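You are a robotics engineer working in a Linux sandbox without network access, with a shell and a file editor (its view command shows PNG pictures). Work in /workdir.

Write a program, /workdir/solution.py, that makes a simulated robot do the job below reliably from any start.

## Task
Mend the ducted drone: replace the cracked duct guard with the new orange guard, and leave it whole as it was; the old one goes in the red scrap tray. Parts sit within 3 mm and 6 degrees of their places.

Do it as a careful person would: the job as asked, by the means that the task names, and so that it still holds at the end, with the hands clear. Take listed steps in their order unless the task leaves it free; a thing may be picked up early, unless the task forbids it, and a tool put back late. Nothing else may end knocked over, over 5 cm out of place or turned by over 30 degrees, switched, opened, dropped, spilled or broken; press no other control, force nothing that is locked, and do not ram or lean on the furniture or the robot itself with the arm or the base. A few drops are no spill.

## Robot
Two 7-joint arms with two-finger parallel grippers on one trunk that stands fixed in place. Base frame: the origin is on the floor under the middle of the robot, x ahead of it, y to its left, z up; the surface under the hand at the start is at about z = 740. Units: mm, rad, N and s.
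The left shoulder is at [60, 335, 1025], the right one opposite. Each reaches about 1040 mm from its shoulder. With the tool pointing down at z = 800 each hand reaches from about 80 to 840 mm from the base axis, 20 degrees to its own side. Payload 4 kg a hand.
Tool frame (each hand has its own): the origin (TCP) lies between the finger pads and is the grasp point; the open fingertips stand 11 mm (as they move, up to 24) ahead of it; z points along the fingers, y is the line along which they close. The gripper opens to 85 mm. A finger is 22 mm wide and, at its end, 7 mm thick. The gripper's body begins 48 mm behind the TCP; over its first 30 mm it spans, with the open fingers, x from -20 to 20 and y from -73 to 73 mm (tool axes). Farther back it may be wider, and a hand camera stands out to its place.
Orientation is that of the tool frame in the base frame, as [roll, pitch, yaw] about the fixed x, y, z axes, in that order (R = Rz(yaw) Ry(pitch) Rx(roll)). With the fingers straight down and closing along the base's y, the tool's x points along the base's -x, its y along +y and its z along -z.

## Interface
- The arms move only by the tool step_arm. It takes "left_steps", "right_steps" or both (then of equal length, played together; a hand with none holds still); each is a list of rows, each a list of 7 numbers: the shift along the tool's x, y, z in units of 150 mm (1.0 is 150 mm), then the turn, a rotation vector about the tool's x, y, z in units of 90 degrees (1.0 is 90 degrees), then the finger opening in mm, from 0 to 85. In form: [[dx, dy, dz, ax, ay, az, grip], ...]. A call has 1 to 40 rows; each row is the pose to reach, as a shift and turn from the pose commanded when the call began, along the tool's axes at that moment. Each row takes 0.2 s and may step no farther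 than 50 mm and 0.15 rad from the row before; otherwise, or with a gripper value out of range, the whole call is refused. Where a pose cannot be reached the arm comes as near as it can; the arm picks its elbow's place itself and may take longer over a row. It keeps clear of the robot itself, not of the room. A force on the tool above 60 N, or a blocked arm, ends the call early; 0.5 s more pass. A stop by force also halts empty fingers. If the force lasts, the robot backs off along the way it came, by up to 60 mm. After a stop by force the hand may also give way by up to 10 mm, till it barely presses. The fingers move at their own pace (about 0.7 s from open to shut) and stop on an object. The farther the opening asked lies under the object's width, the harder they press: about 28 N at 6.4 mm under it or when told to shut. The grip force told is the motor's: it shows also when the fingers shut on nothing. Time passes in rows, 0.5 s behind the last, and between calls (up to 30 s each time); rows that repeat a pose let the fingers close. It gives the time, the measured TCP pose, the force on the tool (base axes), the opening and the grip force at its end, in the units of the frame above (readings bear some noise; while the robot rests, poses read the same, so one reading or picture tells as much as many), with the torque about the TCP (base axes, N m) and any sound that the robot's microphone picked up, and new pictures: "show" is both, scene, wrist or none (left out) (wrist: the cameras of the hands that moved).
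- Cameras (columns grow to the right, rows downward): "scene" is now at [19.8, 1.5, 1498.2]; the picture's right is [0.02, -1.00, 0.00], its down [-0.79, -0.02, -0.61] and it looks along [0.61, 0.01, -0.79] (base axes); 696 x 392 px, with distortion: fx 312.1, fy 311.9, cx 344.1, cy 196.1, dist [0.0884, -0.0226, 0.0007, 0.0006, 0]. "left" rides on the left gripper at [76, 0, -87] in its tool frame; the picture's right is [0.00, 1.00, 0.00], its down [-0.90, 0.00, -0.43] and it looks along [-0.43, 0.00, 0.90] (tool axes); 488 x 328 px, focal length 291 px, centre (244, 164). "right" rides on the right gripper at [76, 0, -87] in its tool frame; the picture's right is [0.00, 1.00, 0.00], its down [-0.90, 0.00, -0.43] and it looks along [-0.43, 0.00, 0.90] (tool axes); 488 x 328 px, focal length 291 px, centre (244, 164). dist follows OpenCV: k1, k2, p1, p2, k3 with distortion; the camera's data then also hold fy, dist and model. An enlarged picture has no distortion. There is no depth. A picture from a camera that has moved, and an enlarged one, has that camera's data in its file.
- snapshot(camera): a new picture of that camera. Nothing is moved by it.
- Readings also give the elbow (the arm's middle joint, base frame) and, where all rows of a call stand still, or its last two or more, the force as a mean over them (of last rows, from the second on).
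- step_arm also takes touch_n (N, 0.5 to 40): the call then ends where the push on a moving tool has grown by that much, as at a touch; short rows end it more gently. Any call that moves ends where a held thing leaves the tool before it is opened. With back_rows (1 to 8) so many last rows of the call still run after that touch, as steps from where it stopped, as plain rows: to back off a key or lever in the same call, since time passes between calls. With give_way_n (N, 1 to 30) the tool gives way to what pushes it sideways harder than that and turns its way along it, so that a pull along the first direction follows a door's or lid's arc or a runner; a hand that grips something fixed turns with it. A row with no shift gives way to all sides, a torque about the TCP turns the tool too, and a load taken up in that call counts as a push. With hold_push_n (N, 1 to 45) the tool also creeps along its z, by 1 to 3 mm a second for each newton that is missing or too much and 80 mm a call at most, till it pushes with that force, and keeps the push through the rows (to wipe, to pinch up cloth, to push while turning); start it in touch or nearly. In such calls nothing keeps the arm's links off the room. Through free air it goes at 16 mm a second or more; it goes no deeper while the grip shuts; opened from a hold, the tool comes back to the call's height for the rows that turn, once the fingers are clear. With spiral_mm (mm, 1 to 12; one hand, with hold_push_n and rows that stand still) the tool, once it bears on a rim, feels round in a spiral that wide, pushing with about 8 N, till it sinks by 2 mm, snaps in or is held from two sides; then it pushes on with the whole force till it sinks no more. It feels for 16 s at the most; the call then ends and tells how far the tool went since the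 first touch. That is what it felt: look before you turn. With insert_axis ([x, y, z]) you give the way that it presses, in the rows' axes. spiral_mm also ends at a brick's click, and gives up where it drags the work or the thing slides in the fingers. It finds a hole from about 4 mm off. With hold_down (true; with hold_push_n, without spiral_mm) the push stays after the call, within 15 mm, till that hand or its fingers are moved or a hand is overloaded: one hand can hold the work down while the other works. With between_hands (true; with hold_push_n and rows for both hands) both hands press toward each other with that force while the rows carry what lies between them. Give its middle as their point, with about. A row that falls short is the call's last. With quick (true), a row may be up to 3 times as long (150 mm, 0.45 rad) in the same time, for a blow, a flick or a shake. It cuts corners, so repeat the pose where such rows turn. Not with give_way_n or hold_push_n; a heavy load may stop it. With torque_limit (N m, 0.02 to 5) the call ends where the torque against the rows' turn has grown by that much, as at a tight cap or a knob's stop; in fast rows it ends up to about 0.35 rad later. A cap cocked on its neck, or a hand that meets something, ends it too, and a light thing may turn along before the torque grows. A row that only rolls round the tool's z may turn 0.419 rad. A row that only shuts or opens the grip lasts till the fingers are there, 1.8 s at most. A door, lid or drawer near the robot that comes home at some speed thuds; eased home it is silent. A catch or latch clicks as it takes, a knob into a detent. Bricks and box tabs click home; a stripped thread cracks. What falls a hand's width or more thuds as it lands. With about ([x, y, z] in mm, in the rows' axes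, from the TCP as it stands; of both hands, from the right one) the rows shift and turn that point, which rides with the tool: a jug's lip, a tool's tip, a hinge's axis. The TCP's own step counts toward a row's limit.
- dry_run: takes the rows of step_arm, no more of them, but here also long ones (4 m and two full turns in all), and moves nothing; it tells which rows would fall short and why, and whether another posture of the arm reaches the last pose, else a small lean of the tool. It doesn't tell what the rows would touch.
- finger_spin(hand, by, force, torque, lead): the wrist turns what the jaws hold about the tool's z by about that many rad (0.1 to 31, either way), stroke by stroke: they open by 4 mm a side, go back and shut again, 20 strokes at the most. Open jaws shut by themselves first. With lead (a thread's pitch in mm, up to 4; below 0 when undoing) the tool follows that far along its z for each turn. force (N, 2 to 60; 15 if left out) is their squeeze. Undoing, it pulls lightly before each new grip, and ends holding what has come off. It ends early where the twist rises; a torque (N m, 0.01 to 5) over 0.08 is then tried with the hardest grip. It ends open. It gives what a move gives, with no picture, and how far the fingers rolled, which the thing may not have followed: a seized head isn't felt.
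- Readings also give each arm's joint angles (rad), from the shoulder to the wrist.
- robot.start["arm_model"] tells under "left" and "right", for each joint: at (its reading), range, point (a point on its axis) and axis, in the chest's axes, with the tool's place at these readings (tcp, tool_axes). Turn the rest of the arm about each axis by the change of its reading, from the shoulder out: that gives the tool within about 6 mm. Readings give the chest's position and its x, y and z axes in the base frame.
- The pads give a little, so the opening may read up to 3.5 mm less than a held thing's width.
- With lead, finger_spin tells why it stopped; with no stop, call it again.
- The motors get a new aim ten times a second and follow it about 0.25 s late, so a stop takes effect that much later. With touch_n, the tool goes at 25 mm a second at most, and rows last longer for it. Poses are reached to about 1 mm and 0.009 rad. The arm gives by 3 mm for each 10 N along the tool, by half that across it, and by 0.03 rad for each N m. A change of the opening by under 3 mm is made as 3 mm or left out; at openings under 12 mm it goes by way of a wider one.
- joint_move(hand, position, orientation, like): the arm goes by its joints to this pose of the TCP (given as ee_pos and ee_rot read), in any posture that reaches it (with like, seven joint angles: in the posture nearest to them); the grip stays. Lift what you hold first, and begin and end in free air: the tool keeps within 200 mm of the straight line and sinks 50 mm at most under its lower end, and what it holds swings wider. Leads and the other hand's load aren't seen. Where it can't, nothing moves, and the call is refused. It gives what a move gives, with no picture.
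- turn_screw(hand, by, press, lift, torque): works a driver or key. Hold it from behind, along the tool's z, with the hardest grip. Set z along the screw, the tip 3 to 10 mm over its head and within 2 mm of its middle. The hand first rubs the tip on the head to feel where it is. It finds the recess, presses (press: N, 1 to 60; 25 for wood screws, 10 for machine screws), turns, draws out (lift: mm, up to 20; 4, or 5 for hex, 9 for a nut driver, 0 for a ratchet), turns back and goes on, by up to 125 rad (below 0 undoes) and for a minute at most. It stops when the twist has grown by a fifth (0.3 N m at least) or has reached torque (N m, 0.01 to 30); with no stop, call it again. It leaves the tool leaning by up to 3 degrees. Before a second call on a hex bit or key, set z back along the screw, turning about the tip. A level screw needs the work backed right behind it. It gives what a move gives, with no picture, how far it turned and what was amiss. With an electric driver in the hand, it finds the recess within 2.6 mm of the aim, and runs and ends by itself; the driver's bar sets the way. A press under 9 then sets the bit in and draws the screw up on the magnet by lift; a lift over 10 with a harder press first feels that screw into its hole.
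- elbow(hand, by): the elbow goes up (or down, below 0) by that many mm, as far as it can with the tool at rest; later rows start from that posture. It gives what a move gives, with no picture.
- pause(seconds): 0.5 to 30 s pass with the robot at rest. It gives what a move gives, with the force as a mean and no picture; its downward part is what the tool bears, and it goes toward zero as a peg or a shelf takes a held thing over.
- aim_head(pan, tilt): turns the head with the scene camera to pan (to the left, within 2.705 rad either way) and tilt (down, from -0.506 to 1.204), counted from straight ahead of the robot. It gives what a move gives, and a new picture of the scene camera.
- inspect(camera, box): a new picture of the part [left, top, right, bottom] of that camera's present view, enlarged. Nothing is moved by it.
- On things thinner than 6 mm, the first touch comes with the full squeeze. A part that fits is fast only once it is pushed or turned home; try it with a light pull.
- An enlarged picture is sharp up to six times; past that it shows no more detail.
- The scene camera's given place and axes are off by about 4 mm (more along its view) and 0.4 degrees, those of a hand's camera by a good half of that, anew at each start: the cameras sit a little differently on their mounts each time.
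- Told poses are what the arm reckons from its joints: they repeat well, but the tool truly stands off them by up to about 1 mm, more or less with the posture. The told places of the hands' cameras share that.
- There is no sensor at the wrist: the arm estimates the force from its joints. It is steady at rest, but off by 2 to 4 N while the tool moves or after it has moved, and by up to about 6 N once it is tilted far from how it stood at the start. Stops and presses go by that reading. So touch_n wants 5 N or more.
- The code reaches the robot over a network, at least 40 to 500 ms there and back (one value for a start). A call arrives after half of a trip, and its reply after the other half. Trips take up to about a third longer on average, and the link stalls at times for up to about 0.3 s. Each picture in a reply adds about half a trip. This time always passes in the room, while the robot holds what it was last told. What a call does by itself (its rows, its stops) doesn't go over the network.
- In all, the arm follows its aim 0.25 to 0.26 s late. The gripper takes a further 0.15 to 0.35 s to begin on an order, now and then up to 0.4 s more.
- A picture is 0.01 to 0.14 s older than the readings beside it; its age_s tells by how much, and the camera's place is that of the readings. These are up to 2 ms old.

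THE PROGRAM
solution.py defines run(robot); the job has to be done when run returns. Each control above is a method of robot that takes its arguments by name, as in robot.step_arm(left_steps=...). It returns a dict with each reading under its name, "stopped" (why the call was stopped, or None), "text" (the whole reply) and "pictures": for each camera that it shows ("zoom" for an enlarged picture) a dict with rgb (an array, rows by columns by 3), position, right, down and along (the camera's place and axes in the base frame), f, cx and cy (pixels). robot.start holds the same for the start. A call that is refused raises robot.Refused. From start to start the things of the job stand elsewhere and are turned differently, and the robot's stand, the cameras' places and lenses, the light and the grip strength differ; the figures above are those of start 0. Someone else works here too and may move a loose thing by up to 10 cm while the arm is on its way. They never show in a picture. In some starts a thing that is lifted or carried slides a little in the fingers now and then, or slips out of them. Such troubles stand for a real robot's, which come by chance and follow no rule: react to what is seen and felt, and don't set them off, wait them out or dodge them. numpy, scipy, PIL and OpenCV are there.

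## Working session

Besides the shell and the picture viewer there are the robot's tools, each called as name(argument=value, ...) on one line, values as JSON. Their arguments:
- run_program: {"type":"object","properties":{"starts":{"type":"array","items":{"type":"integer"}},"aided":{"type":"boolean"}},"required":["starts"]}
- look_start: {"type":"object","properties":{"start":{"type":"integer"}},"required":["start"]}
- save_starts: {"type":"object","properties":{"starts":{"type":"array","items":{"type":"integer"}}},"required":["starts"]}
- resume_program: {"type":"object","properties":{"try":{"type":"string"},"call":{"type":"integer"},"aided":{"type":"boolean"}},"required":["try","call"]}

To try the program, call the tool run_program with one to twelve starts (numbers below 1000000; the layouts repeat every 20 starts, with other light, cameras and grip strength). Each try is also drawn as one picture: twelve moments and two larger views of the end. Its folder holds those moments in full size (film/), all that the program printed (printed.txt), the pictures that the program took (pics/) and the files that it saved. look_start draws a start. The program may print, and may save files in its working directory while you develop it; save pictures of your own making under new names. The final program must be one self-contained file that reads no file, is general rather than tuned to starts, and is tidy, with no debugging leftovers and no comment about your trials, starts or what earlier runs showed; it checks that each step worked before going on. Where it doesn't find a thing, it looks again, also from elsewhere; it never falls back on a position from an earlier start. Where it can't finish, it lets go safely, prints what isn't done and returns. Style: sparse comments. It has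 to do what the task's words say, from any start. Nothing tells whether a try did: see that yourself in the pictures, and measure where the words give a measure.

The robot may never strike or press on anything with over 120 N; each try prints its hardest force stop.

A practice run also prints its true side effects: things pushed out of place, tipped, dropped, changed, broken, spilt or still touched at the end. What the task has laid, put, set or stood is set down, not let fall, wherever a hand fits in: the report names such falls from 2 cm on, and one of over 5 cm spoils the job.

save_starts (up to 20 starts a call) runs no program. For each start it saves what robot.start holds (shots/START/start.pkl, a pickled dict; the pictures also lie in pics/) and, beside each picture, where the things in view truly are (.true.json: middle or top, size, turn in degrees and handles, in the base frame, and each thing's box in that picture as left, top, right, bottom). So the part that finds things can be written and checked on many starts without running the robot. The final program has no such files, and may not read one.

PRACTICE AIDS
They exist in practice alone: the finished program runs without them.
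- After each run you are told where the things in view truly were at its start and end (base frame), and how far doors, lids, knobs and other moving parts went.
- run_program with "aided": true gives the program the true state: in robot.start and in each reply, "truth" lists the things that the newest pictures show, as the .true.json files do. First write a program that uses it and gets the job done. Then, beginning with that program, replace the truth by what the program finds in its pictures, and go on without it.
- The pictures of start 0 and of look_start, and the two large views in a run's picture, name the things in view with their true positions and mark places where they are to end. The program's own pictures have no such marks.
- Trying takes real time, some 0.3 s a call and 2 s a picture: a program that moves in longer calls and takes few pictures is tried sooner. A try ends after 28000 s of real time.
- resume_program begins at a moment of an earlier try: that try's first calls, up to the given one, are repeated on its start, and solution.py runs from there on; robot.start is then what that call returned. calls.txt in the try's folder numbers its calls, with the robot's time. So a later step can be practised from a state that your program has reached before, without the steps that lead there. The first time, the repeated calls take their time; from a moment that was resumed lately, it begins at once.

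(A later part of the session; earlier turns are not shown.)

```bash
cd /workdir && sed -n 330,641p dev/src/a_vision.py
```

```text
def variety(cos, sin):
    """Edges that all run one way fit any straight line, so they count for less."""
    return 1 - 0.7 * (cos.mean(-1) ** 2 + sin.mean(-1) ** 2)


class View:
    def __init__(self, picture, mount=np.eye(4)):
        camera = camera_of(picture) @ mount
        self.eye, self.to_camera = camera[:3, 3], inv(camera)
        self.focal = picture["f"]
        self.centre = np.array([picture["cx"], picture["cy"]]) - 0.5
        self.rgb = cv2.GaussianBlur(picture["rgb"].astype(np.float32), (0, 0), 1.0)
        self.trace((self.rgb + 8) ** 0.6)

    def trace(self, tone):
        gx, gy = cv2.Scharr(tone, -1, 1, 0) / 32, cv2.Scharr(tone, -1, 0, 1) / 32
        xx, xy, yy = (gx * gx).sum(2), (gx * gy).sum(2), (gy * gy).sum(2)
        self.slopes = np.dstack([xx - yy, 2 * xy, xx + yy])
        self.grain = max(0.12 ** 2, 6 * np.percentile(xx + yy, 30))
        self.directions = self.slopes[..., :2] / (self.slopes[..., 2:] + 2 * self.grain)

    def reds(self):
        """The same view with no edges but those between red and other colours."""
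        share = np.clip(self.rgb[..., 0] / (self.rgb.sum(2) + 10), 0.47, 0.53)
        view = copy.copy(self)
        view.trace(cv2.GaussianBlur(np.dstack([60 * share] * 3), (0, 0), 1.5))
        return view

    def scale(self, point):
        return self.focal / apply(self.to_camera, point)[2]

    def project(self, points):
        local = apply(self.to_camera, points)
        return local[..., :2] / np.maximum(local[..., 2:], 1) * self.focal + self.centre

    def covers(self, points):
        uv = self.project(points)
        return ((uv > 3) & (uv < np.array(self.rgb.shape[1::-1]) - 4)).all(-1)

    def sees(self, points, placed):
        seen = self.covers(points)
        for shape, at in placed:
            back = inv(at)
            seen[seen] = ~shape.hides(apply(back, points[seen]), apply(back, self.eye))
        return seen

    def outline(self, group, others, most):
        """The visible edge points of the placed shapes and their directions."""
        rows = []
        for shape, at in group:
            edges = shape.edges(apply(inv(at), self.eye))
            rows.append(np.c_[apply(at, edges[:, :3]), edges[:, 3:] @ at[:3, :3].T])
        rows = np.vstack(rows)
        rows = rows[self.covers(rows[:, :3])]
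        rows = rows[::len(rows) // (2 * most) + 1]
        rows = rows[self.sees(rows[:, :3], group + others)]
        return rows[:, :3], rows[:, 3:]

    def scores(self, points, directions, moves, blur):
        """How well the edges run along those of the picture after each move."""
        field = cv2.GaussianBlur(self.directions, (0, 0), max(blur, 0.5))
        points = np.c_[points, np.ones(len(points))].T.astype(np.float32)
        directions = directions.T.astype(np.float32)
        result = []
        for k in range(0, len(moves), 1000):
            seen = (self.to_camera @ moves[k:k + 1000]).astype(np.float32)
            x, y, z = (seen[:, axis] @ points for axis in range(3))
            dx, dy, dz = (seen[:, axis, :3] @ directions for axis in range(3))
            x, y = x / z, y / z
            dx, dy = dx - x * dz, dy - y * dz
            found = lookup(field, np.dstack([x * self.focal + self.centre[0], y * self.focal + self.centre[1]]))
            cos, sin = doubled(dx, dy)
            result.append((found[..., 0] * cos + found[..., 1] * sin).mean(1) * variety(cos, sin))
        return np.concatenate(result)

    def snap(self, points, directions, reach):
        """For each point: the edge's normal in the picture, the way to the nearest such edge, its weight."""
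        uv = self.project(points)
        along = self.project(points + 0.1 * directions) - uv
        normals = along[:, ::-1] * (-1, 1) / (norm(along, axis=1)[:, None] + 1e-9)
        steps = np.arange(-np.ceil(reach) - 1, np.ceil(reach) + 1.1, 0.5)
        found = lookup(self.slopes, uv[:, None] + steps[:, None] * normals[:, None], cv2.INTER_CUBIC)
        nx, ny = normals.T[:, :, None]
        across = found[..., 0] * (nx * nx - ny * ny) + found[..., 1] * 2 * nx * ny
        power = np.sqrt(np.maximum(across + found[..., 2], 0) / 2)
        left, middle, right = power[:, :-2], power[:, 1:-1], power[:, 2:]
        weight = np.where((middle > left) & (middle >= right) & (across > 0.6 * found[..., 2])[:, 1:-1],
                          middle ** 2 / (middle ** 2 + self.grain), 0)
        best = (weight * middle ** 0.25 * np.exp(-(steps[1:-1] / reach) ** 2)).argmax(1)
        left, middle, right, weight = (a[np.arange(len(best)), best] for a in (left, middle, right, weight))
        offsets = steps[best + 1] + 0.25 * (left - right) / np.minimum(left - 2 * middle + right, -1e-9)
        return normals, np.where(weight > 0, offsets, 0), weight

    def clutter(self, size):
        """A map of where edges run every way within size pixels, as on a small thing but not along a straight rim."""
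        field = cv2.GaussianBlur(np.dstack([self.directions, norm(self.directions, axis=2)]), (0, 0), size)
        return field[..., 2] - norm(field[..., :2], axis=2)

    def clutter_at(self, points, known):
        """The clutter at some points, apart from that of the known bodies."""
        size = 12 * self.scale(points.mean(0))
        field = self.clutter(size)
        for body in known:
            edges = apply(body.pose, body.shape.creases[:, :3])
            if self.covers(edges).any():
                hull = cv2.convexHull(self.project(edges).astype(np.int32))
                cv2.polylines(cv2.fillConvexPoly(field, hull, 0), [hull], True, 0, int(3 * size))
        return lookup(field, self.project(points)[None])[0]

    def has_colour(self, colour):
        chroma = (self.rgb + 1) / (self.rgb + 1).sum(2, keepdims=True)
        apart = {name: norm(chroma - np.float32(shares), axis=2) for name, shares in COLOURS.items()}
        return np.float32(apart[colour] <= np.min(list(apart.values()), axis=0))

    def colour_share(self, shape, at, others):
        """The share of the visible skin and marks that look as they should."""
        points = apply(at, np.vstack([shape.skin, shape.marks]))
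        marked = np.arange(len(points)) >= len(shape.skin)
        seen = self.sees(points, others) & (~marked | self.sees(points, [(shape, at)]))
        right = (lookup(self.has_colour(shape.colour), self.project(points)[None])[0] > 0.5) != marked
        return right[seen].mean() if seen.sum() > 2 else 0.6

    def tints(self, colour, points, moves, blur):
        """How much of the colour, and of its shade, the points have after each move."""
        shade = self.rgb.mean(2) / np.percentile(self.rgb, 70)
        shade = {"white": 2 * shade - 0.6, "grey": 1.8 - 2 * shade}.get(colour, 1)
        field = cv2.GaussianBlur(self.has_colour(colour) * np.float32(np.clip(shade, 0, 1)), (0, 0), blur)
        chunks = np.array_split(moves, len(moves) // 5000 + 1)
        return np.concatenate([lookup(field, self.project(points @ chunk[:, :3, :3].transpose(0, 2, 1)
                                                          + chunk[:, None, :3, 3])).mean(1) for chunk in chunks])


class Match:
    """A rigid move of some bodies, given in the axes of a pivot, that lays their edges on the pictures'."""

    def __init__(self, views, bodies, others, pivot):
        self.views, self.bodies, self.pivot = views, bodies, pivot
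        self.others = [(body.shape, body.pose) for body in others if body not in bodies]
        self.scale = views[0].scale(pivot[:3, 3])
        self.step, self.quality = np.zeros(6), 0.0

    def moves(self, steps):
        return self.pivot @ poses(steps) @ inv(self.pivot)

    def placed(self, step):
        move = self.moves(step)[0]
        return [(body.shape, move @ body.pose) for body in self.bodies]

    @property
    def found(self):
        return self.placed(self.step)[0][1]

    def search(self, span, sigma, guesses=1):
        """Tries steps within span, then refines the best ones against a prior of spread sigma."""
        for step in self.scan(np.array(span, float), guesses):
            self.weigh(*self.refine(step, np.array(sigma, float)))
        return self

    def weigh(self, step, quality):
        if quality > self.quality + 0.01 and not self.on_twin(step):
            self.step, self.quality = step, quality

    def on_twin(self, step):
        """Whether the step lays the body on another that looks like it."""
        shape, at = self.placed(step)[0]
        spot = self.views[0].project(at[:3, 3])
        return any(norm(self.views[0].project(place[:3, 3]) - spot) < 12 * self.scale for other, place in self.others
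                   if shape.colour and other.radius == shape.radius)

    def scan(self, span, guesses):
        view = self.views[0]
        points, directions = view.outline(self.placed(np.zeros(6)), self.others if guesses == 1 else [], 160)
        if len(points) < 12:
            return []
        lever = np.sqrt(np.mean(norm(points - self.pivot[:3, 3], axis=1) ** 2))
        unit = np.repeat([1, np.degrees(1 / lever)], 3)
        finest = max(0.5, 1.2 / self.scale)
        cell = finest
        while np.prod(2 * np.ceil(span / unit / cell) + 1) > 20000 * guesses:
            cell *= 1.1

        def ranked(middle, counts, cell):
            axes = [np.arange(-n, n + 1) for n in counts]
            steps = middle + np.stack(np.meshgrid(*axes), -1).reshape(-1, 6) * unit * cell
            return steps[np.argsort(-view.scores(points, directions, self.moves(steps), 0.45 * cell * self.scale))]

        rest, found = ranked(np.zeros(6), np.ceil(span / unit / cell), cell), []
        while len(rest) and len(found) < guesses:
            step, size = rest[0], cell
            rest = rest[np.abs((rest - step) / unit).max(1) > 3.5 * cell]
            while size > finest:
                size /= 2
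                step = ranked(step, 2 * (span > 0), size)[0]
            found.append(step)
        return found

    def refine(self, step, sigma):
        for reach in (1.5, 1.0, 0.7, 0.5):
            group, slopes, errors, weights = self.placed(step), [], [], []
            nudges = self.moves(step + 0.01 * np.eye(6)) @ inv(self.moves(step)[0])
            for view in self.views:
                points, directions = view.outline(group, self.others, 500)
                if len(points) < 12:
                    return step, 0.0
                scale = view.scale(points.mean(0))
                normals, offsets, weight = view.snap(points, directions, max(reach * scale, 1.2 + reach))
                shifts = np.array([view.project(apply(nudge, points)) for nudge in nudges]) - view.project(points)
                noise = np.hypot(0.4, 0.1 * scale)
                slopes.append((shifts * normals).sum(2).T / 0.01 / noise)
                errors.append(offsets / noise)
                weights.append(weight)
            slopes, errors, weights = np.vstack(slopes), np.concatenate(errors), np.concatenate(weights)
            change = np.zeros(6)
            for _ in range(6):
                trust = weights / (1 + ((errors - slopes @ change) / (1 + 2 * reach)) ** 2) ** 2
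                # Neighbouring points share their errors, so each counts for less than one.
                weighted = 0.2 * slopes.T * trust
                change = np.linalg.solve(weighted @ slopes + np.diag(sigma ** -2), weighted @ errors - step / sigma ** 2)
            step = step + change
        quality = np.mean(weights * (np.abs(errors - slopes @ change) < 1.8))
        painted = [(shape, at) for shape, at in group if shape.colour]
        if painted and self.views[0].colour_share(*painted[0], self.others + painted[1:]) < 0.4:
            quality = 0.0
        return step, quality

    def accept(self, strictness=1.0):
        if self.quality < strictness * self.bodies[0].shape.sure:
            return False
        for body, (_, at) in zip(self.bodies, self.placed(self.step)):
            body.pose = at
        return True


class FreeMatch(Match):
    """A match of one part that may lie at any slant."""

    def __init__(self, views, bodies, others, pivot):
        super().__init__(views, bodies, others, pivot)
        self.middle = apply(bodies[0].pose, bodies[0].shape.creases[:, :3].mean(0))
        self.clutter = [view.clutter((7 + 0.2 * bodies[0].shape.radius) * self.scale) for view in views]

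    def stands_out(self, moves):
        """How plainly some small thing is seen at the part's middle after each move."""
        middles = moves[:, :3] @ np.append(self.middle, 1)
        clutter = [lookup(field, view.project(middles).reshape(-1, 1, 2)[k:k + 30000])
                   for view, field in zip(self.views, self.clutter) for k in range(0, len(middles), 30000)]
        return np.minimum(np.concatenate(clutter).reshape(len(self.views), -1).mean(0) / 0.25, 1)

    def scan(self, span, guesses):
        """Random steps, of which the best breed ever closer ones."""
        random = np.random.default_rng(0)
        (shape, at), = self.placed(np.zeros(6))
        outlines = [view.outline([(shape, at)], [], 80) for view in self.views]
        if min(len(points) for points, _ in outlines) < 12:
            return []
        shifts = np.concatenate([[view.project(apply(move, points)) - view.project(points)
                                  for move in self.moves(np.diag(span / 2))]
                                 for view, (points, _) in zip(self.views, outlines)], axis=1)
        unit = span / 2 / norm(shifts, axis=2).mean(1) * self.scale
        cell = max(1.5, (np.prod(np.maximum(2 * span / unit, 12)) / 10000 / guesses) ** (1 / 6))
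        steps = random.uniform(-span, span, (10000 * guesses, 6))
        for size, kept in zip(cell * np.array([1, 0.7, 0.5, 0.35, 0.25, 0.2]), (40, 20, 10, 5, 2, 1)):
            moves, blur = self.moves(steps), 0.45 * size * self.scale
            score = sum(view.scores(*outline, moves, blur) + 0.4 * view.tints(shape.colour, apply(at, shape.skin), moves, blur)
                        for view, outline in zip(self.views, outlines))
            steps = steps[np.argsort(-score * self.stands_out(moves))]
            firsts = np.unique(np.round(steps / unit / cell / 3), axis=0, return_index=True)[1]
            best = steps[np.sort(firsts)[:kept * guesses]]
            brood = np.repeat(best, 1000 // kept, axis=0)
            steps = np.vstack([best, np.clip(brood + random.normal(0, 0.7 * size * unit, brood.shape), -span, span)])
        return best

    def weigh(self, step, quality):
        """A pose counts for more where its colours are right, for less where it is mostly hidden."""
        (shape, at), = placed = self.placed(step)
        if 1.3 * quality > self.quality:
            factors, telling = [], 0.6 if shape.colour in ("white", "grey") else 0.9
            for view in self.views:
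                points, _ = view.outline(placed, [], 200)
                factors.append((0.4 + telling * view.colour_share(shape, at, self.others))
                               * min(view.sees(points, self.others).mean() / 0.6, 1))
            super().weigh(step, quality * np.mean(factors) * self.stands_out(self.moves(step))[0])


class RestingMatch(FreeMatch):
    """A free match in which the part lies on the table or on another thing."""

    def weigh(self, step, quality):
        points, *props = (apply(at, shape.creases[:, :3]) for shape, at in self.placed(step) + self.others)
        lowest = points[:, 2].min()
        if TABLE_Z - 12 < lowest and (lowest < BOARD_Z + 14 or cKDTree(np.vstack(props)).query(points)[0].min() < 10):
            super().weigh(step, quality)


def quality_of(match):
    return match.quality


def any_pose(views, part, others, middle, span, guesses, hint=None):
    """The best match of a part that may lie any way up, its middle within span of a place."""
    def match(at, pivot, span, guesses):
        return RestingMatch(views, [Body(part.name, part.shape, at)], others, pivot).search(span, [99] * 6, guesses)

    shape, pivot = part.shape, pose(*middle)
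    tries = [] if hint is None else [match(hint, level(hint), (12, 12, 25, 10, 10, 10), 4)]
    for k, rest in enumerate(shape.rests):
        if not tries or tries[-1].quality < 0.8:
            turns = (42, 42, shape.period / 2 if k < 2 else 180)
            tries.append(match(pivot @ rest @ pose(z=-part.kind.top / 2), pivot, (*span, *turns), guesses))
    found = max(tries, key=quality_of).found
    return max(tries + [match(found @ move, found, (2, 2, 4, 5, 5, 5), 2) for move in shape.lookalikes], key=quality_of)
```

```bash
cd /workdir && cat dev/src/b_arm.py; sed -n 294,308p dev/src/c_job.py; cat dev/src/z_debug.py
```

```text
class Camera:
    def __init__(self, robot, name, picture):
        self.robot, self.name, self.lens = robot, name, picture
        self.pose, self.mount = camera_of(picture), np.eye(4)

    def picture(self, at, radius):
        """A new picture, enlarged to a level square round a place."""
        corners = at[:3, 3] + [(x, y, z) for x in (radius, -radius) for y in (radius, -radius) for z in (0, 20)]
        local = apply(inv(self.pose), corners)
        uv = local[:, :2] / np.maximum(local[:, 2:], 20) * self.lens["f"] + (self.lens["cx"], self.lens["cy"])
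        size = np.array(self.lens["rgb"].shape[1::-1])
        low, high = np.clip([uv.min(0), uv.max(0)], 0, size)
        half = size * np.clip(((high - low) / size).max(), 1 / 5, 1) / 2
        middle = np.clip((low + high) / 2, half, size - half)
        box = [int(round(v)) for v in (*(middle - half), *(middle + half))]
        return self.robot.inspect(camera=self.name, box=box)["pictures"]["zoom"]

    def shift(self, by):
        self.mount = inv(self.pose) @ pose(*by) @ self.pose @ self.mount

    def view(self, at, radius):
        return View(self.picture(at, radius), self.mount)


# ---------------------------------------------------------------- arms

DOWN = pose(roll=180, yaw=180)
WRIST = (0, 0, -310)
UPPER_ARM, FOREARM, WRIST_REACH = 421, 314, 700


class Trouble(Exception):
    """A step did not work."""


class OutOfReach(Trouble):
    pass


class Arm:
    def __init__(self, robot, name):
        self.robot, self.name = robot, name
        self.side = 1 if name == "left" else -1
        self.shoulder = np.array([60, 335 * self.side, 1025])
        self.handy_yaw = 30 * self.side
        self.home = pose(400, 380 * self.side, 1000, yaw=self.handy_yaw) @ DOWN
        self.camera = Camera(robot, name, robot.start["pictures"][name])
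        self.camera_seat = inv(self.told_pose(robot.start)) @ self.camera.pose
        self.dither = np.random.default_rng(0)
        self.load, self.hold, self.heard = None, None, ""
        self.read(robot.start)
        self.aim, self.landings, self.grip = self.hand, 1, min(self.opening, 85.0)

    def told_pose(self, reply):
        return pose(*reply[self.name + "_ee_pos"], *np.degrees(reply[self.name + "_ee_rot"]))

    def read(self, reply):
        self.hand = self.told_pose(reply)
        self.camera.pose = self.hand @ self.camera_seat
        self.opening = reply[self.name + "_opening"]
        self.force = np.array(reply[self.name + "_wrist_force"])
        self.elbow, self.roll = np.array(reply[self.name + "_elbow"]), reply[self.name + "_joint angles"][6]
        self.heard += "".join(line for line in reply["text"].splitlines() if line.startswith("heard"))
        if self.load:
            self.load.pose = self.hand @ self.hold

    @property
    def fingers(self):
        return Body("fingers", gripper_shape(self.opening), self.hand)

    def stretch(self, hand):
        return norm(apply(hand, WRIST) - self.shoulder)

    def posture(self, hand):
        """The joint angles, in rad, that reach a pose with the elbow at its highest."""
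        mirror = np.diag([1, self.side, 1])
        x, y, z = mirror @ (apply(hand, WRIST) - self.shoulder)
        bend = np.arccos(np.clip((x * x + y * y + z * z - UPPER_ARM ** 2 - FOREARM ** 2) / (2 * UPPER_ARM * FOREARM), -1, 1))
        slant = np.arctan2(np.hypot(x, y), z) - np.arctan2(FOREARM * np.sin(bend), UPPER_ARM + FOREARM * np.cos(bend))
        forearm = Rotation.from_euler("ZY", (np.arctan2(y, x), slant + bend))
        wrist = (forearm.inv() * Rotation.from_matrix(mirror @ hand[:3, :3] @ mirror)).as_euler("ZYZ")
        return np.clip([-np.arctan2(y, x), slant, 0, bend, *wrist[:2], wrap(wrist[2] + 3, 2 * np.pi) + np.pi - 3], -3, 3)

    def strain(self, hand):
        """How far a pose is from those that the arm reaches at ease, roughly in mm."""
        beyond = np.abs(self.posture(hand)[[3, 5, 6]]) - (2.35, 1.85, 2.75)
        return max(self.stretch(hand) - WRIST_REACH, 0) + 300 * np.maximum(beyond, 0).sum()

    def carrying(self, at):
        """The hand's pose that brings its load to a pose."""
        return at @ inv(self.hold)

    def prefer(self, at):
        """Of the load's poses that look alike, counts the one as its own that is handiest to bring there."""
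        def effort(hold):
            return angle(at @ inv(hold), self.home) + 3 * max(self.stretch(raised(at @ inv(hold), 30)) - WRIST_REACH, 0)

        self.hold = min(self.load.alike(self.hold), key=effort)
        self.load.pose = self.hand @ self.hold

    def go(self, *goals, grip=None, pace=40.0, wait=0, contact=False, **options):
        """Moves straight through the goals, pace mm a row. False if a touch stopped it."""
        self.grip = self.grip if grip is None else grip
        track = [self.aim]
        for goal in goals or [self.aim]:
            start = track[-1]
            drop = start[2, 3] - goal[2, 3]
            count = int(max(gap(start, goal) / pace, drop / 15, angle(start, goal) / 7)) + 1
            track += [between(start, goal, (k + 1) / count) for k in range(count)] + [goal]
        track = track[1:-1] + track[-1:] * wait
        for first in range(0, len(track), 40):
            chunk = track[first:first + 40]
            rows = [[*(inv(self.aim) @ at)[:3, 3] / 150, *twist(self.aim, at) / (np.pi / 2), self.grip] for at in chunk]
            reply = self.robot.step_arm(**{self.name + "_steps": np.array(rows).tolist()}, **options)
            self.read(reply)
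            self.aim = chunk[-1]
            if reply["stopped"]:
                self.aim, self.landings = self.hand, 1
                if "as was asked" in reply["stopped"] or "spiral_mm" in options:
                    return False
                if self.load and "left the tool" in reply["stopped"]:
                    lost, self.load = self.load, None
                    raise Trouble(f"the {lost.name} slipped out of the fingers")
                raise Trouble(f"the {self.name} arm was stopped: {reply['stopped']}")
        if not contact:
            if norm(self.force) > 14:
                self.aim = self.hand
                raise Trouble(f"the {self.name} hand has met something")
            if gap(self.aim, self.hand) > 12 or angle(self.aim, self.hand) > 8:
                self.aim = self.hand
                raise OutOfReach(f"the {self.name} arm does not reach far enough")
            # Rows count from the commanded pose, round which the hand lands with some scatter.
            self.landings = 1 if gap(self.aim, self.hand) > 2 else min(self.landings + 1, 6)
            self.aim = between(self.aim, self.hand, 1 / self.landings)
        return True

    def settle(self, goal, within):
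        """Goes to the goal, and again with a slight lean till the fingertips land that near to their place."""
        tip = pose(z=fingertip(self.opening) + 5)
        self.go(goal, pace=15)
        for _ in range(6):
            error = (self.hand @ tip - goal @ tip)[:3, 3]
            if norm(error[:2]) < within and abs(error[2]) < 1.5 * within:
                return
            self.go(goal @ tip @ pose(0, 0, 0, *self.dither.uniform(-0.15, 0.15, 2)) @ inv(tip))
        if gap(self.hand, goal) > 2.5:
            raise Trouble(f"the {self.name} hand does not reach its place")

    def press(self, force, **options):
        """Pushes straight down with a steady force, then eases off."""
        self.go(wait=6, contact=True, hold_push_n=force, insert_axis=(-self.aim[2, :3]).tolist(), **options)
        for _ in range(3):
            if self.force[2] > 4.5:
                self.go(raised(self.aim, 0.55 * (self.force[2] - 2)), pace=4, contact=True)
        self.aim, self.landings = self.hand, 1

    def lift(self):
        """Lifts the load a little, slowly. If something heavy comes along, it is lowered again."""
        start = self.aim
        self.go(raised(start, 8), pace=0.7, contact=True)
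        if self.force[2] < -8:
            self.go(start, pace=0.7, contact=True)
            return False
        self.go(raised(start, 22), pace=4, contact=True)
        return True

    def travel(self, goal, floor, grip=None, gently=False):
        """Rises to the height floor, crosses over and comes down; if gently, it stops there at a touch."""
        above = raised(goal, max(floor - goal[2, 3], 0))
        stops = [] if gently else [goal]
        if norm((goal - self.aim)[:2, 3]) > 20 or angle(self.aim, goal) > 8 or gently:
            stops = ([raised(self.aim, floor - self.aim[2, 3])] * int(self.aim[2, 3] < floor)
                     + [above] * int(gently or goal[2, 3] < floor) + stops)
        try:
            self.check_turn(goal)
            self.go(*stops, grip=grip, pace=25 if self.load else 40)
        except OutOfReach:
            self.swing(raised(above, 60), floor + 60)
            self.go(stops[-1], grip=grip, pace=25)
        if gently and not self.go(goal, pace=5, touch_n=8):
            raise Trouble(f"the {self.name} hand has met something")
        self.tuck()

    def check_turn(self, goal):
        if self.aim[:3, 2] @ goal[:3, 2] < 0.85 or angle(self.aim, goal) > 100:
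            raise OutOfReach("so wide a turn would swing the elbow out")

    def tuck(self):
        """Keeps the elbow over the table, away from what stands beside it."""
        if self.side * self.elbow[1] > 450:
            self.read(self.robot.elbow(hand=self.name, by=150))

    def swing(self, goal, floor, splits=3):
        """Rises to the height floor and goes on by the joints, to a posture with the elbow up."""
        if self.hand[2, 3] < floor:
            self.go(raised(self.aim, floor - self.aim[2, 3]), contact=True)
        euler, like = Rotation.from_matrix(goal[:3, :3]).as_euler("xyz"), self.posture(goal)
        try:
            self.read(self.robot.joint_move(hand=self.name, position=goal[:3, 3].tolist(),
                                            orientation=euler.tolist(), like=like.tolist()))
            self.aim, self.landings = self.hand, 1
        except self.robot.Refused:
            long_way = abs(like[6] - self.roll) > np.pi
            if not splits:
                self.go(goal)
                return self.tuck()
            self.swing(between(self.aim, goal, 0.5) @ pose(yaw=180 * long_way), 0, splits - 1)
            self.swing(goal, 0, splits - 1)

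    def rest(self):
        self.swing(self.home, 930)

    def calibrate(self):
        """Corrects the camera's place by where it sees the finger pads."""
        for opening in (50, 26, 70):
            self.go(grip=opening, wait=4)
            picture = self.camera.picture(self.hand @ pose(z=15), opening / 2 + 20)
            match = Match([View(picture)], [self.fingers], [], self.hand)
            if match.search((7, 7, 7, 0, 0, 0), (4, 4, 4, 0.01, 0.01, 0.01), guesses=3).quality > 0.6:
                camera = camera_of(picture)
                self.camera.mount = inv(camera) @ inv(match.moves(match.step)[0]) @ camera
                return
        raise Trouble(f"the {self.name} camera does not show its fingers")
            parts = [part for part in parts if not self.sits(view, part)]
            if not parts:
                break
        return parts

    def scrapped(self):
        """Whether the cracked guard is seen lying within the tray's walls."""
        view = self.view_from_above(self.right, self.old, 190)
        if not self.follow([view], self.tray):
            self.search(self.tray)
        ducts = apply(inv(self.tray.pose) @ self.old.pose, [(*duct, 0) for duct in DUCTS])
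        return np.abs(ducts).max() < 70

    def free_spots(self):
        """Bare places on the table between the robot and the drone, the handiest first."""


# ======== DEV ONLY ========
import time as _time, pickle as _pickle
_N = [0]
_print = print
_LOG = []
def print(*a):
    if not _LOG: _LOG.append(open('log.txt', 'w'))
    _print(*a, file=_LOG[0], flush=True)
    if str(a[0]).startswith(('Not ', 'The ')): _print(str(a[0])[:90])
_TRUTH = {}
def _r(a, n=1): return np.round(np.asarray(a, float), n).tolist()
def _p(T): return _r(T[:3, 3], 2) + _r([yaw_of(T), tilt_of(T)], 2)
class _Spy:
    def __init__(s, r): s.r = r; s.start = r.start; s.Refused = r.Refused; s.n = 0
    def __getattr__(s, k):
        f = getattr(s.r, k)
        def g(**kw):
            try: o = f(**kw)
            except s.Refused as e:
                print('REFUSED', k, {a: _r(b, 2) if a != 'hand' else b for a, b in kw.items() if 'steps' not in a}, str(e)[:300]); raise
            s.n += 1
            extra = [l for l in o['text'].split('\n') if l.startswith('heard') or 'reach' in l or 'short' in l or 'spiral' in l or 'felt' in l]
            if k in ('step_arm', 'elbow', 'joint_move', 'pause'):
                for n in ('left', 'right'):
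                    if n + '_steps' in kw or kw.get('hand') == n:
                        print(f"#{s.n} t={o['time']} {k[:5]} {n[0]} rows={len(kw.get(n + '_steps', []))} p={o[n + '_ee_pos']} F={o[n + '_wrist_force']} op={o[n + '_opening']} gf={o[n + '_gripper_force']} el={_r(o[n + '_elbow'], 0)} j7={o[n + '_joint angles'][6]}", (o['stopped'] or '')[:130], *[e[:160] for e in extra])
            elif extra: print(f'#{s.n}', k, extra)
            if 'spiral_mm' in kw: print('SPIRAL', [l for l in o['text'].split('\n') if ':' not in l[:22] or 'touch' in l])
            if k == 'inspect':
                _TRUTH['now'] = o.get('truth') or []
                _TRUTH['call'] = s.n
            return o
        return g
_REC = []
_vinit = View.__init__
def _dbg_vinit(s, picture, mount=np.eye(4), *a, **k):
    _vinit(s, picture, mount, *a, **k); s.rec = ({k: v for k, v in picture.items() if k != 'rgb'}, mount)
View.__init__ = _dbg_vinit
_minit = Match.__init__
def _dbg_minit(s, views, bodies, others, pivot):
    _minit(s, views, bodies, others, pivot)
    s.rec = [(b.name, b.pose.copy(), 2 * (b.shape.boxes[0][1][1] - .1) if b.name == 'fingers' else 0) for b in others if b not in bodies]
Match.__init__ = _dbg_minit
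_search = Match.search
def _dbg_search(s, span, sigma, guesses=1):
    _REC.append(dict(n=_N[0] + 1, views=[v.rec for v in s.views], free=isinstance(s, FreeMatch), bodies=[(b.name, b.pose.copy()) for b in s.bodies], others=s.rec, pivot=s.pivot, span=span, sigma=sigma, guesses=guesses, truth=_TRUTH.get('now', [])))
    t = _time.time(); _search(s, span, sigma, guesses); _N[0] += 1
    _REC[-1].update(q=s.quality, step=s.step)
    placed = s.placed(s.step); b = s.bodies[0]; tr = ''
    c = placed[0][1][:3, 3]
    near = [x for x in _TRUTH.get('now', []) if 'centre' in x and b.name.split()[-1] in x['name'] and b.name.split()[0] in x['name']]
    if near:
        x = min(near, key=lambda x: norm(np.array(x['centre'][:2]) - c[:2])); tr = f"TRUE {x['centre'][:2]} z={x['foot_top_z'][0]} yaw={x['yaw']} tilt={x['tilt']}"
    print(f"   m{_N[0]} @{_TRUTH.get('call')} {b.name}+{len(s.bodies) - 1} q={s.quality:.2f} {_p(placed[0][1])} step={_r(s.step, 2)} {tr} ({_time.time() - t:.1f}s)")
    ims = []
    for v in s.views:
        im = np.clip(v.rgb, 0, 255).astype(np.uint8).copy()
        P, D = v.outline(placed, s.others, 500)
        for u in v.project(P): cv2.circle(im, tuple(int(round(a * 16)) for a in u), 10, (255, 0, 255), -1, cv2.LINE_AA, 4)
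        cv2.putText(im, f'm{_N[0]} {b.name} {s.quality:.2f}', (4, 16), 0, .55, (255, 255, 0), 1); ims.append(im)
    cv2.imwrite(f'm{_N[0]:03d}.jpg', np.hstack(ims)[:, :, ::-1], [cv2.IMWRITE_JPEG_QUALITY, 85])
    return s
Match.search = _dbg_search
def _trace(cls, name):
    f = getattr(cls, name)
    def g(s, *a, **k):
        print('==', name, *[getattr(x, 'name', '') for x in a])
        try: return f(s, *a, **k)
        except Trouble as e:
            print('!! Trouble in', name, ':', e); raise
    setattr(cls, name, g)
for _n in _TRACED if '_TRACED' in globals() else ('pick', 'park', 'scrap', 'fit', 'search', 'peer', 'strays', 'pick_fallen', 'turn_up', 'set_down', 'put_aside', 'view_from_above', 'unseated', 'scrapped'):
    if hasattr(Job, _n): _trace(Job, _n)
_choose = Job.choose_hold
def _dbg_choose(s, arm, part):
    t = _time.time(); h = _choose(s, arm, part); at = part.pose @ h.hand
    print('   grip', 'main' if h.grip is part.kind.main else 'over', _p(at @ DOWN), 'part', _p(part.pose), 'blocked', round(s.hindrance(arm, part, at, h.grip.open)), '%.1fs' % (_time.time() - t)); return h
Job.choose_hold = _dbg_choose
_recover = Job.recover
def _dbg_recover(s, part):
    arm = s.nearer_arm()
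    o = s.robot.snapshot(camera='scene'); o = dict(truth=(o.get('truth') or []) + (s.robot.snapshot(camera=arm.name).get('truth') or []))
    print('== recover', part.name, [(x['centre'], x['foot_top_z'], x['yaw'], x['tilt']) for x in o.get('truth') or [] if 'centre' in x and part.name.split()[-1] in x['name'] and part.name.split()[0] in x['name']])
    return _recover(s, part)
Job.recover = _dbg_recover
_run = run
def run(robot):
    try: _run(_Spy(robot))
    finally: _pickle.dump(_REC, open('rec.pkl', 'wb'))
```

```bash
cd /workdir && sed -n 278,300p dev/src/c_job.py; grep -n "m4[6-9] \|m5[0-4] " runs/029_start76/log.txt; awk '/ m50 /,/ m53 /' runs/029_start76/log.txt | cut -c1-220
```

```text
            return False
        part = best.bodies[0]
        part.seat = seat @ pose(yaw=yaw_of(inv(self.frame.pose) @ part.pose))
        self.parts.append(part)
        self.seated.append(part)
        return True

    def sits(self, view, part):
        """Whether the picture shows a part within 2.5 mm and 5 degrees of its seat."""
        match = self.match([view], [part]).search((2, 2, 0, 0, 0, 4), (2, 2, 1, 0.5, 0.5, 5))
        return match.accept() and gap(part.pose, self.seat_of(part)) < 2.5 and angle(part.pose, self.seat_of(part)) < 5

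    def unseated(self, parts):
        """Those of the parts that no picture of the drone shows on their seats."""
        for view in self.views_of_drone():
            self.match([view], [self.frame]).search((1, 1, 0, 0, 0, 0), (1, 1, 1, 0.3, 0.3, 1)).accept()
            parts = [part for part in parts if not self.sits(view, part)]
            if not parts:
                break
        return parts

    def scrapped(self):
        """Whether the cracked guard is seen lying within the tray's walls."""
154:   m46 @120 cracked guard+0 q=0.68 [687.03, -215.43, 799.39, -0.44, 0.58] step=[-0.02, -0.13, -0.6, -0.11, -0.35, 0.41] TRUE [688.0, -216.0] z=798.0 yaw=-90.0 tilt=0 (0.3s)
155:   m47 @120 scrap tray+0 q=0.98 [674.82, -208.87, 747.65, -0.18, 0.06] step=[-11.86, 6.67, -0.35, -0.0, 0.06, -0.25] TRUE [675.0, -210.0] z=748.0 yaw=-90.0 tilt=0 (0.3s)
157:   m48 @122 cracked guard+0 q=0.69 [674.67, -209.02, 798.16, 0.02, 0.18] step=[-0.22, -0.15, 0.0, 0.01, 0.03, 0.01] TRUE [675.0, -209.0] z=796.0 yaw=-90.0 tilt=1 (0.2s)
158:   m49 @122 scrap tray+0 q=0.97 [675.49, -209.01, 747.56, -0.14, 0.07] step=[0.67, -0.13, -0.08, 0.0, 0.07, 0.04] TRUE [675.0, -210.0] z=748.0 yaw=-90.0 tilt=0 (0.3s)
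164:   m50 @127 cracked guard+0 q=0.73 [675.68, -208.42, 752.3, -0.01, 0.09] step=[-0.51, 0.06, -0.37, 0.04, -0.08, -0.09] TRUE [677.0, -209.0] z=752.0 yaw=-90.0 tilt=0 (0.2s)
169:   m51 @131 orange guard+0 q=0.84 [576.34, 307.79, 747.59, 10.49, 0.16] step=[-7.37, 1.99, -0.41, -0.08, 0.13, -0.33] TRUE [577.0, 307.0] z=748.0 yaw=101.0 tilt=0 (0.3s)
177:   m52 @138 orange guard+0 q=0.20 [668.25, 40.72, 808.61, -0.2, 1.32] step=[1.51, 0.04, 3.31, -0.46, -1.26, -0.03] TRUE [669.0, 40.0] z=799.0 yaw=90.0 tilt=1 (0.2s)
178:   m53 @138 orange guard+0 q=0.80 [668.02, 40.36, 801.34, -0.16, 1.2] step=[1.62, -0.08, 10.06, 0.74, -0.61, -0.08] TRUE [669.0, 40.0] z=799.0 yaw=90.0 tilt=1 (1.3s)
179:   m54 @138 drone+0 q=0.60 [683.06, 26.15, 780.03, -5.13, 0.37] step=[14.05, -14.97, -1.12, 0.14, 0.35, -5.03] TRUE [684.0, 26.0] z=748.0 yaw=-95.0 tilt=0 (0.2s)
   m50 @127 cracked guard+0 q=0.73 [675.68, -208.42, 752.3, -0.01, 0.09] step=[-0.51, 0.06, -0.37, 0.04, -0.08, -0.09] TRUE [677.0, -209.0] z=752.0 yaw=-90.0 tilt=0 (0.2s)
== pick left orange guard
#128 t=203.2 step_ r rows=3 p=[630.1, -208.4, 930.6] F=[0.0, 1.0, -1.9] op=37.9 gf=0.0 el=[349.0, -308.0, 1330.0] j7=2.815 
#129 t=205.9 joint r rows=0 p=[399.5, -380.1, 1000.5] F=[0.5, 0.3, -1.1] op=37.9 gf=0.0 el=[115.0, -347.0, 1442.0] j7=2.751 
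#130 t=209.5 step_ l rows=15 p=[540.4, 298.8, 814.0] F=[-0.2, -1.3, 1.7] op=38.4 gf=0.1 el=[327.0, 341.0, 1350.0] j7=2.782 
   m51 @131 orange guard+0 q=0.84 [576.34, 307.79, 747.59, 10.49, 0.16] step=[-7.37, 1.99, -0.41, -0.08, 0.13, -0.33] TRUE [577.0, 307.0] z=748.0 yaw=101.0 tilt=0 (0.3s)
#132 t=211.0 step_ l rows=2 p=[533.1, 299.7, 798.1] F=[0.4, -2.1, 1.4] op=38.4 gf=0.1 el=[332.0, 341.0, 1345.0] j7=2.78 
#133 t=212.0 step_ l rows=1 p=[532.0, 299.2, 797.9] F=[0.8, -1.8, 1.6] op=38.4 gf=0.1 el=[331.0, 341.0, 1347.0] j7=2.786 
#134 t=213.6 step_ l rows=5 p=[532.4, 299.5, 779.6] F=[1.0, -1.7, 1.0] op=38.4 gf=0.0 el=[342.0, 341.0, 1337.0] j7=2.775 
#135 t=214.4 step_ l rows=1 p=[532.1, 299.6, 779.3] F=[0.9, -1.7, 1.1] op=38.4 gf=0.1 el=[342.0, 341.0, 1337.0] j7=2.775 
#136 t=216.8 step_ l rows=6 p=[532.3, 299.5, 779.5] F=[0.8, -0.9, 1.6] op=25.2 gf=36.3 el=[343.0, 341.0, 1336.0] j7=2.777 
== fit left orange guard
#137 t=221.4 step_ l rows=19 p=[624.6, 40.7, 842.7] F=[2.4, -1.2, -0.4] op=25.2 gf=36.9 el=[380.0, 202.0, 1267.0] j7=2.587 
   m52 @138 orange guard+0 q=0.20 [668.25, 40.72, 808.61, -0.2, 1.32] step=[1.51, 0.04, 3.31, -0.46, -1.26, -0.03] TRUE [669.0, 40.0] z=799.0 yaw=90.0 tilt=1 (0.2s)
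   m53 @138 orange guard+0 q=0.80 [668.02, 40.36, 801.34, -0.16, 1.2] step=[1.62, -0.08, 10.06, 0.74, -0.61, -0.08] TRUE [669.0, 40.0] z=799.0 yaw=90.0 tilt=1 (1.3s)
```

```bash
cd /workdir && head -60 runs/029_start75/log.txt | cut -c1-200; ls runs/029_start75 | head -30
```

```text
#1 t=2.9 joint l rows=0 p=[399.6, 380.1, 999.6] F=[-0.3, 0.4, 0.9] op=85.3 gf=0.2 el=[116.0, 346.0, 1442.0] j7=2.758 
#2 t=5.2 step_ l rows=5 p=[399.7, 379.7, 999.8] F=[-0.3, 0.3, 0.9] op=50.5 gf=0.1 el=[116.0, 346.0, 1442.0] j7=2.758 
   m1 @3 fingers+0 q=0.98 [400.53, 380.33, 999.18, -150.0, 179.75] step=[-1.03, 0.13, 0.63, 0.0, 0.0, 0.0]  (0.2s)
#4 t=12.4 joint r rows=0 p=[399.9, -379.8, 999.6] F=[-1.8, -2.1, -0.6] op=85.3 gf=0.0 el=[117.0, -342.0, 1442.0] j7=2.768 
#5 t=14.8 step_ r rows=5 p=[399.9, -379.7, 999.7] F=[-1.8, -2.1, -0.5] op=50.0 gf=0.1 el=[116.0, -342.0, 1442.0] j7=2.768 
   m2 @6 fingers+0 q=0.96 [400.62, -378.12, 998.06, 150.06, 179.69] step=[0.17, 1.74, 1.63, 0.0, -0.0, -0.0]  (0.1s)
== search drone
   m3 @8 drone+1 q=0.50 [636.09, -104.55, 786.48, 0.2, 0.63] step=[36.09, -104.55, 5.48, 0.33, -0.53, 0.2] TRUE [620.0, -110.0] z=748.0 yaw=-90.0 tilt=0 (2.3s)
== search scrap tray
   m4 @9 scrap tray+0 q=0.00 [600.0, 0.0, 748.0, 0.0, 0.0] step=[0.0, 0.0, 0.0, 0.0, 0.0, 0.0] TRUE [625.0, -360.0] z=748.0 yaw=-90.0 tilt=0 (6.1s)
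   m5 @10 scrap tray+0 q=0.36 [647.26, -276.47, 747.09, 0.37, 0.48] step=[47.26, -146.47, -0.91, 0.3, 0.38, 0.37] TRUE [625.0, -360.0] z=748.0 yaw=-90.0 tilt=0 (4.6s)
   m6 @11 scrap tray+0 q=0.00 [600.0, 130.0, 748.0, 0.0, 0.0] step=[0.0, 0.0, 0.0, 0.0, 0.0, 0.0] TRUE [625.0, -360.0] z=748.0 yaw=-90.0 tilt=0 (11.0s)
   m7 @12 scrap tray+0 q=0.00 [330.0, -130.0, 748.0, 0.0, 0.0] step=[0.0, 0.0, 0.0, 0.0, 0.0, 0.0] TRUE [625.0, -360.0] z=748.0 yaw=-90.0 tilt=0 (15.0s)
   m8 @13 scrap tray+0 q=0.00 [330.0, 130.0, 748.0, 0.0, 0.0] step=[0.0, 0.0, 0.0, 0.0, 0.0, 0.0] TRUE [625.0, -360.0] z=748.0 yaw=-90.0 tilt=0 (9.6s)
   m9 @14 scrap tray+0 q=0.99 [655.08, -363.32, 738.12, 0.12, 0.66] step=[55.08, 36.68, -9.88, 0.15, -0.64, 0.12] TRUE [625.0, -360.0] z=748.0 yaw=-90.0 tilt=0 (14.6s)
== search orange guard
   m10 @15 orange guard+0 q=0.81 [618.31, 86.95, 755.05, 21.78, 0.78] step=[18.31, 86.95, 7.05, -0.01, -0.78, 21.78] TRUE [603.0, 81.0] z=748.0 yaw=-158.0 tilt=0 (12.7s)
== view_from_above right drone 
#17 t=43.2 step_ r rows=10 p=[641.6, -104.8, 906.8] F=[-1.3, -1.8, -0.2] op=85.3 gf=0.1 el=[371.0, -241.0, 1293.0] j7=2.702 
   m11 @18 drone+1 q=0.18 [622.83, -110.92, 780.92, -0.48, 0.49] step=[-18.06, -5.5, -0.08, -0.01, 0.49, -0.68] TRUE [620.0, -110.0] z=748.0 yaw=-90.0 tilt=0 (1.8s)
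== search drone
#19 t=45.0 step_ r rows=1 p=[641.0, -105.5, 930.8] F=[0.2, -2.4, 1.1] op=85.3 gf=0.1 el=[366.0, -244.0, 1301.0] j7=2.704 
#20 t=48.3 joint r rows=0 p=[399.6, -380.4, 1000.0] F=[-1.2, -1.4, 0.9] op=85.3 gf=0.0 el=[115.0, -344.0, 1442.0] j7=2.768 
   m12 @21 drone+1 q=0.50 [635.96, -104.57, 786.55, 0.18, 0.54] step=[-4.91, 0.81, 5.55, 0.24, -0.48, -0.02] TRUE [620.0, -110.0] z=748.0 yaw=-90.0 tilt=0 (13.5s)
#22 t=54.1 step_ r rows=10 p=[641.6, -105.0, 905.3] F=[-0.9, -1.0, 1.4] op=85.3 gf=0.0 el=[371.0, -241.0, 1294.0] j7=2.695 
   m13 @23 drone+1 q=0.20 [622.87, -110.66, 781.01, -0.47, 0.56] step=[-17.95, -5.22, 0.01, -0.21, 0.51, -0.66] TRUE [620.0, -110.0] z=748.0 yaw=-90.0 tilt=0 (1.0s)
== search drone
#24 t=55.8 step_ r rows=1 p=[641.3, -105.5, 929.5] F=[-2.1, -1.5, -0.3] op=85.3 gf=0.2 el=[366.0, -243.0, 1301.0] j7=2.698 
#25 t=59.2 joint r rows=0 p=[399.0, -380.8, 999.6] F=[-0.8, -0.7, 1.1] op=85.3 gf=0.1 el=[116.0, -344.0, 1442.0] j7=2.768 
   m14 @26 drone+1 q=0.50 [636.02, -104.59, 786.47, 0.17, 0.54] step=[-4.78, 0.82, 5.47, 0.23, -0.49, -0.02] TRUE [620.0, -110.0] z=748.0 yaw=-90.0 tilt=0 (18.0s)
#27 t=65.5 step_ r rows=10 p=[642.0, -103.8, 905.8] F=[-0.3, -1.8, 0.8] op=85.3 gf=0.2 el=[371.0, -240.0, 1294.0] j7=2.7 
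   m15 @28 drone+1 q=0.18 [622.73, -110.7, 780.94, -0.43, 0.41] step=[-18.07, -5.25, -0.06, -0.09, 0.4, -0.6] TRUE [620.0, -110.0] z=748.0 yaw=-90.0 tilt=0 (2.0s)
== search drone
#29 t=67.4 step_ r rows=1 p=[641.6, -104.5, 930.8] F=[-0.8, -2.4, -0.3] op=85.3 gf=0.1 el=[366.0, -242.0, 1300.0] j7=2.702 
#30 t=70.8 joint r rows=0 p=[400.0, -379.9, 1000.3] F=[-0.3, -1.7, 0.2] op=85.3 gf=0.1 el=[117.0, -344.0, 1442.0] j7=2.768 
   m16 @31 drone+1 q=0.50 [635.96, -104.57, 786.53, 0.17, 0.56] step=[-4.83, 0.84, 5.53, 0.24, -0.5, 0.0] TRUE [620.0, -110.0] z=748.0 yaw=-90.0 tilt=0 (7.6s)
#32 t=76.6 step_ r rows=10 p=[639.9, -104.5, 904.5] F=[-1.0, -2.0, -1.1] op=85.3 gf=0.0 el=[370.0, -239.0, 1294.0] j7=2.7 
   m17 @33 drone+1 q=0.20 [621.99, -110.02, 779.9, -0.93, 0.68] step=[-18.81, -4.58, -1.1, 0.6, 0.33, -1.1] TRUE [620.0, -110.0] z=748.0 yaw=-90.0 tilt=0 (0.7s)
== search drone
#34 t=78.4 step_ r rows=1 p=[640.2, -104.8, 930.1] F=[-1.1, -1.7, 0.1] op=85.3 gf=0.0 el=[365.0, -241.0, 1301.0] j7=2.702 
#35 t=81.7 joint r rows=0 p=[399.7, -380.2, 1000.5] F=[-0.9, -1.5, 0.7] op=85.3 gf=0.1 el=[115.0, -345.0, 1442.0] j7=2.77 
   m18 @36 drone+1 q=0.50 [635.97, -104.57, 786.53, 0.18, 0.55] step=[-4.81, 0.83, 5.53, 0.26, -0.49, 0.01] TRUE [620.0, -110.0] z=748.0 yaw=-90.0 tilt=0 (3.6s)
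#37 t=87.5 step_ r rows=10 p=[642.7, -105.5, 904.0] F=[-2.0, -2.9, 0.7] op=85.3 gf=0.0 el=[373.0, -242.0, 1292.0] j7=2.691 
   m19 @38 drone+1 q=0.21 [622.4, -110.4, 779.36, -0.95, 0.55] step=[-18.4, -4.96, -1.64, 0.51, 0.19, -1.12] TRUE [620.0, -110.0] z=748.0 yaw=-90.0 tilt=0 (0.7s)
== search drone
#39 t=89.2 step_ r rows=1 p=[641.6, -106.8, 929.9] F=[-0.6, -0.9, -0.1] op=85.3 gf=0.1 el=[367.0, -245.0, 1299.0] j7=2.693 
#40 t=92.6 joint r rows=0 p=[399.4, -380.5, 999.4] F=[-0.2, -2.3, 0.1] op=85.3 gf=0.1 el=[116.0, -345.0, 1442.0] j7=2.768 
   m20 @41 drone+1 q=0.50 [635.96, -104.57, 786.52, 0.17, 0.54] step=[-4.82, 0.83, 5.52, 0.25, -0.48, -0.01] TRUE [620.0, -110.0] z=748.0 yaw=-90.0 tilt=0 (4.7s)
#42 t=98.2 step_ r rows=10 p=[642.5, -104.8, 906.3] F=[-1.7, -1.9, -0.7] op=85.3 gf=0.1 el=[372.0, -240.0, 1293.0] j7=2.693 
   m21 @43 drone+1 q=0.20 [622.79, -110.86, 781.17, -0.57, 0.36] step=[-18.0, -5.43, 0.17, -0.13, 0.33, -0.74] TRUE [620.0, -110.0] z=748.0 yaw=-90.0 tilt=0 (0.9s)
== search drone
#44 t=100.0 step_ r rows=1 p=[641.7, -105.3, 929.5] F=[-0.1, -2.3, 0.3] op=85.3 gf=0.2 el=[366.0, -242.0, 1300.0] j7=2.697 
#45 t=103.4 joint r rows=0 p=[399.1, -380.3, 1000.4] F=[-0.5, -2.6, 0.3] op=85.3 gf=0.1 el=[116.0, -345.0, 1442.0] j7=2.761 
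   m22 @46 drone+1 q=0.50 [635.91, -104.56, 786.58, 0.17, 0.55] step=[-4.86, 0.83, 5.58, 0.24, -0.5, 0.0] TRUE [620.0, -110.0] z=748.0 yaw=-90.0 tilt=0 (4.5s)
!! Trouble in view_from_above : the drone cannot be made out from close by
Not done, as the drone cannot be made out from close by. Still to do: put the cracked guard in the scrap tray; put the orange guard on.
#47 t=107.3 joint l rows=0 p=[399.9, 379.9, 999.9] F=[-1.4, -2.0, 0.5] op=50.5 gf=0.1 el=[116.0, 346.0, 1442.0] j7=2.758 
#48 t=108.2 joint r rows=0 p=[399.5, -380.0, 1000.2] F=[-0.7, -2.7, 0.1] op=85.3 gf=0.1 el=[116.0, -345.0, 1442.0] j7=2.761 
calls.txt
film
film.png
log.txt
m001.jpg
m002.jpg
m003.jpg
m004.jpg
m005.jpg
m006.jpg
m007.jpg
m008.jpg
m009.jpg
m010.jpg
m011.jpg
m012.jpg
m013.jpg
m014.jpg
m015.jpg
m016.jpg
m017.jpg
m018.jpg
m019.jpg
m020.jpg
m021.jpg
m022.jpg
pics
printed.txt
rec.pkl
solution.py
```

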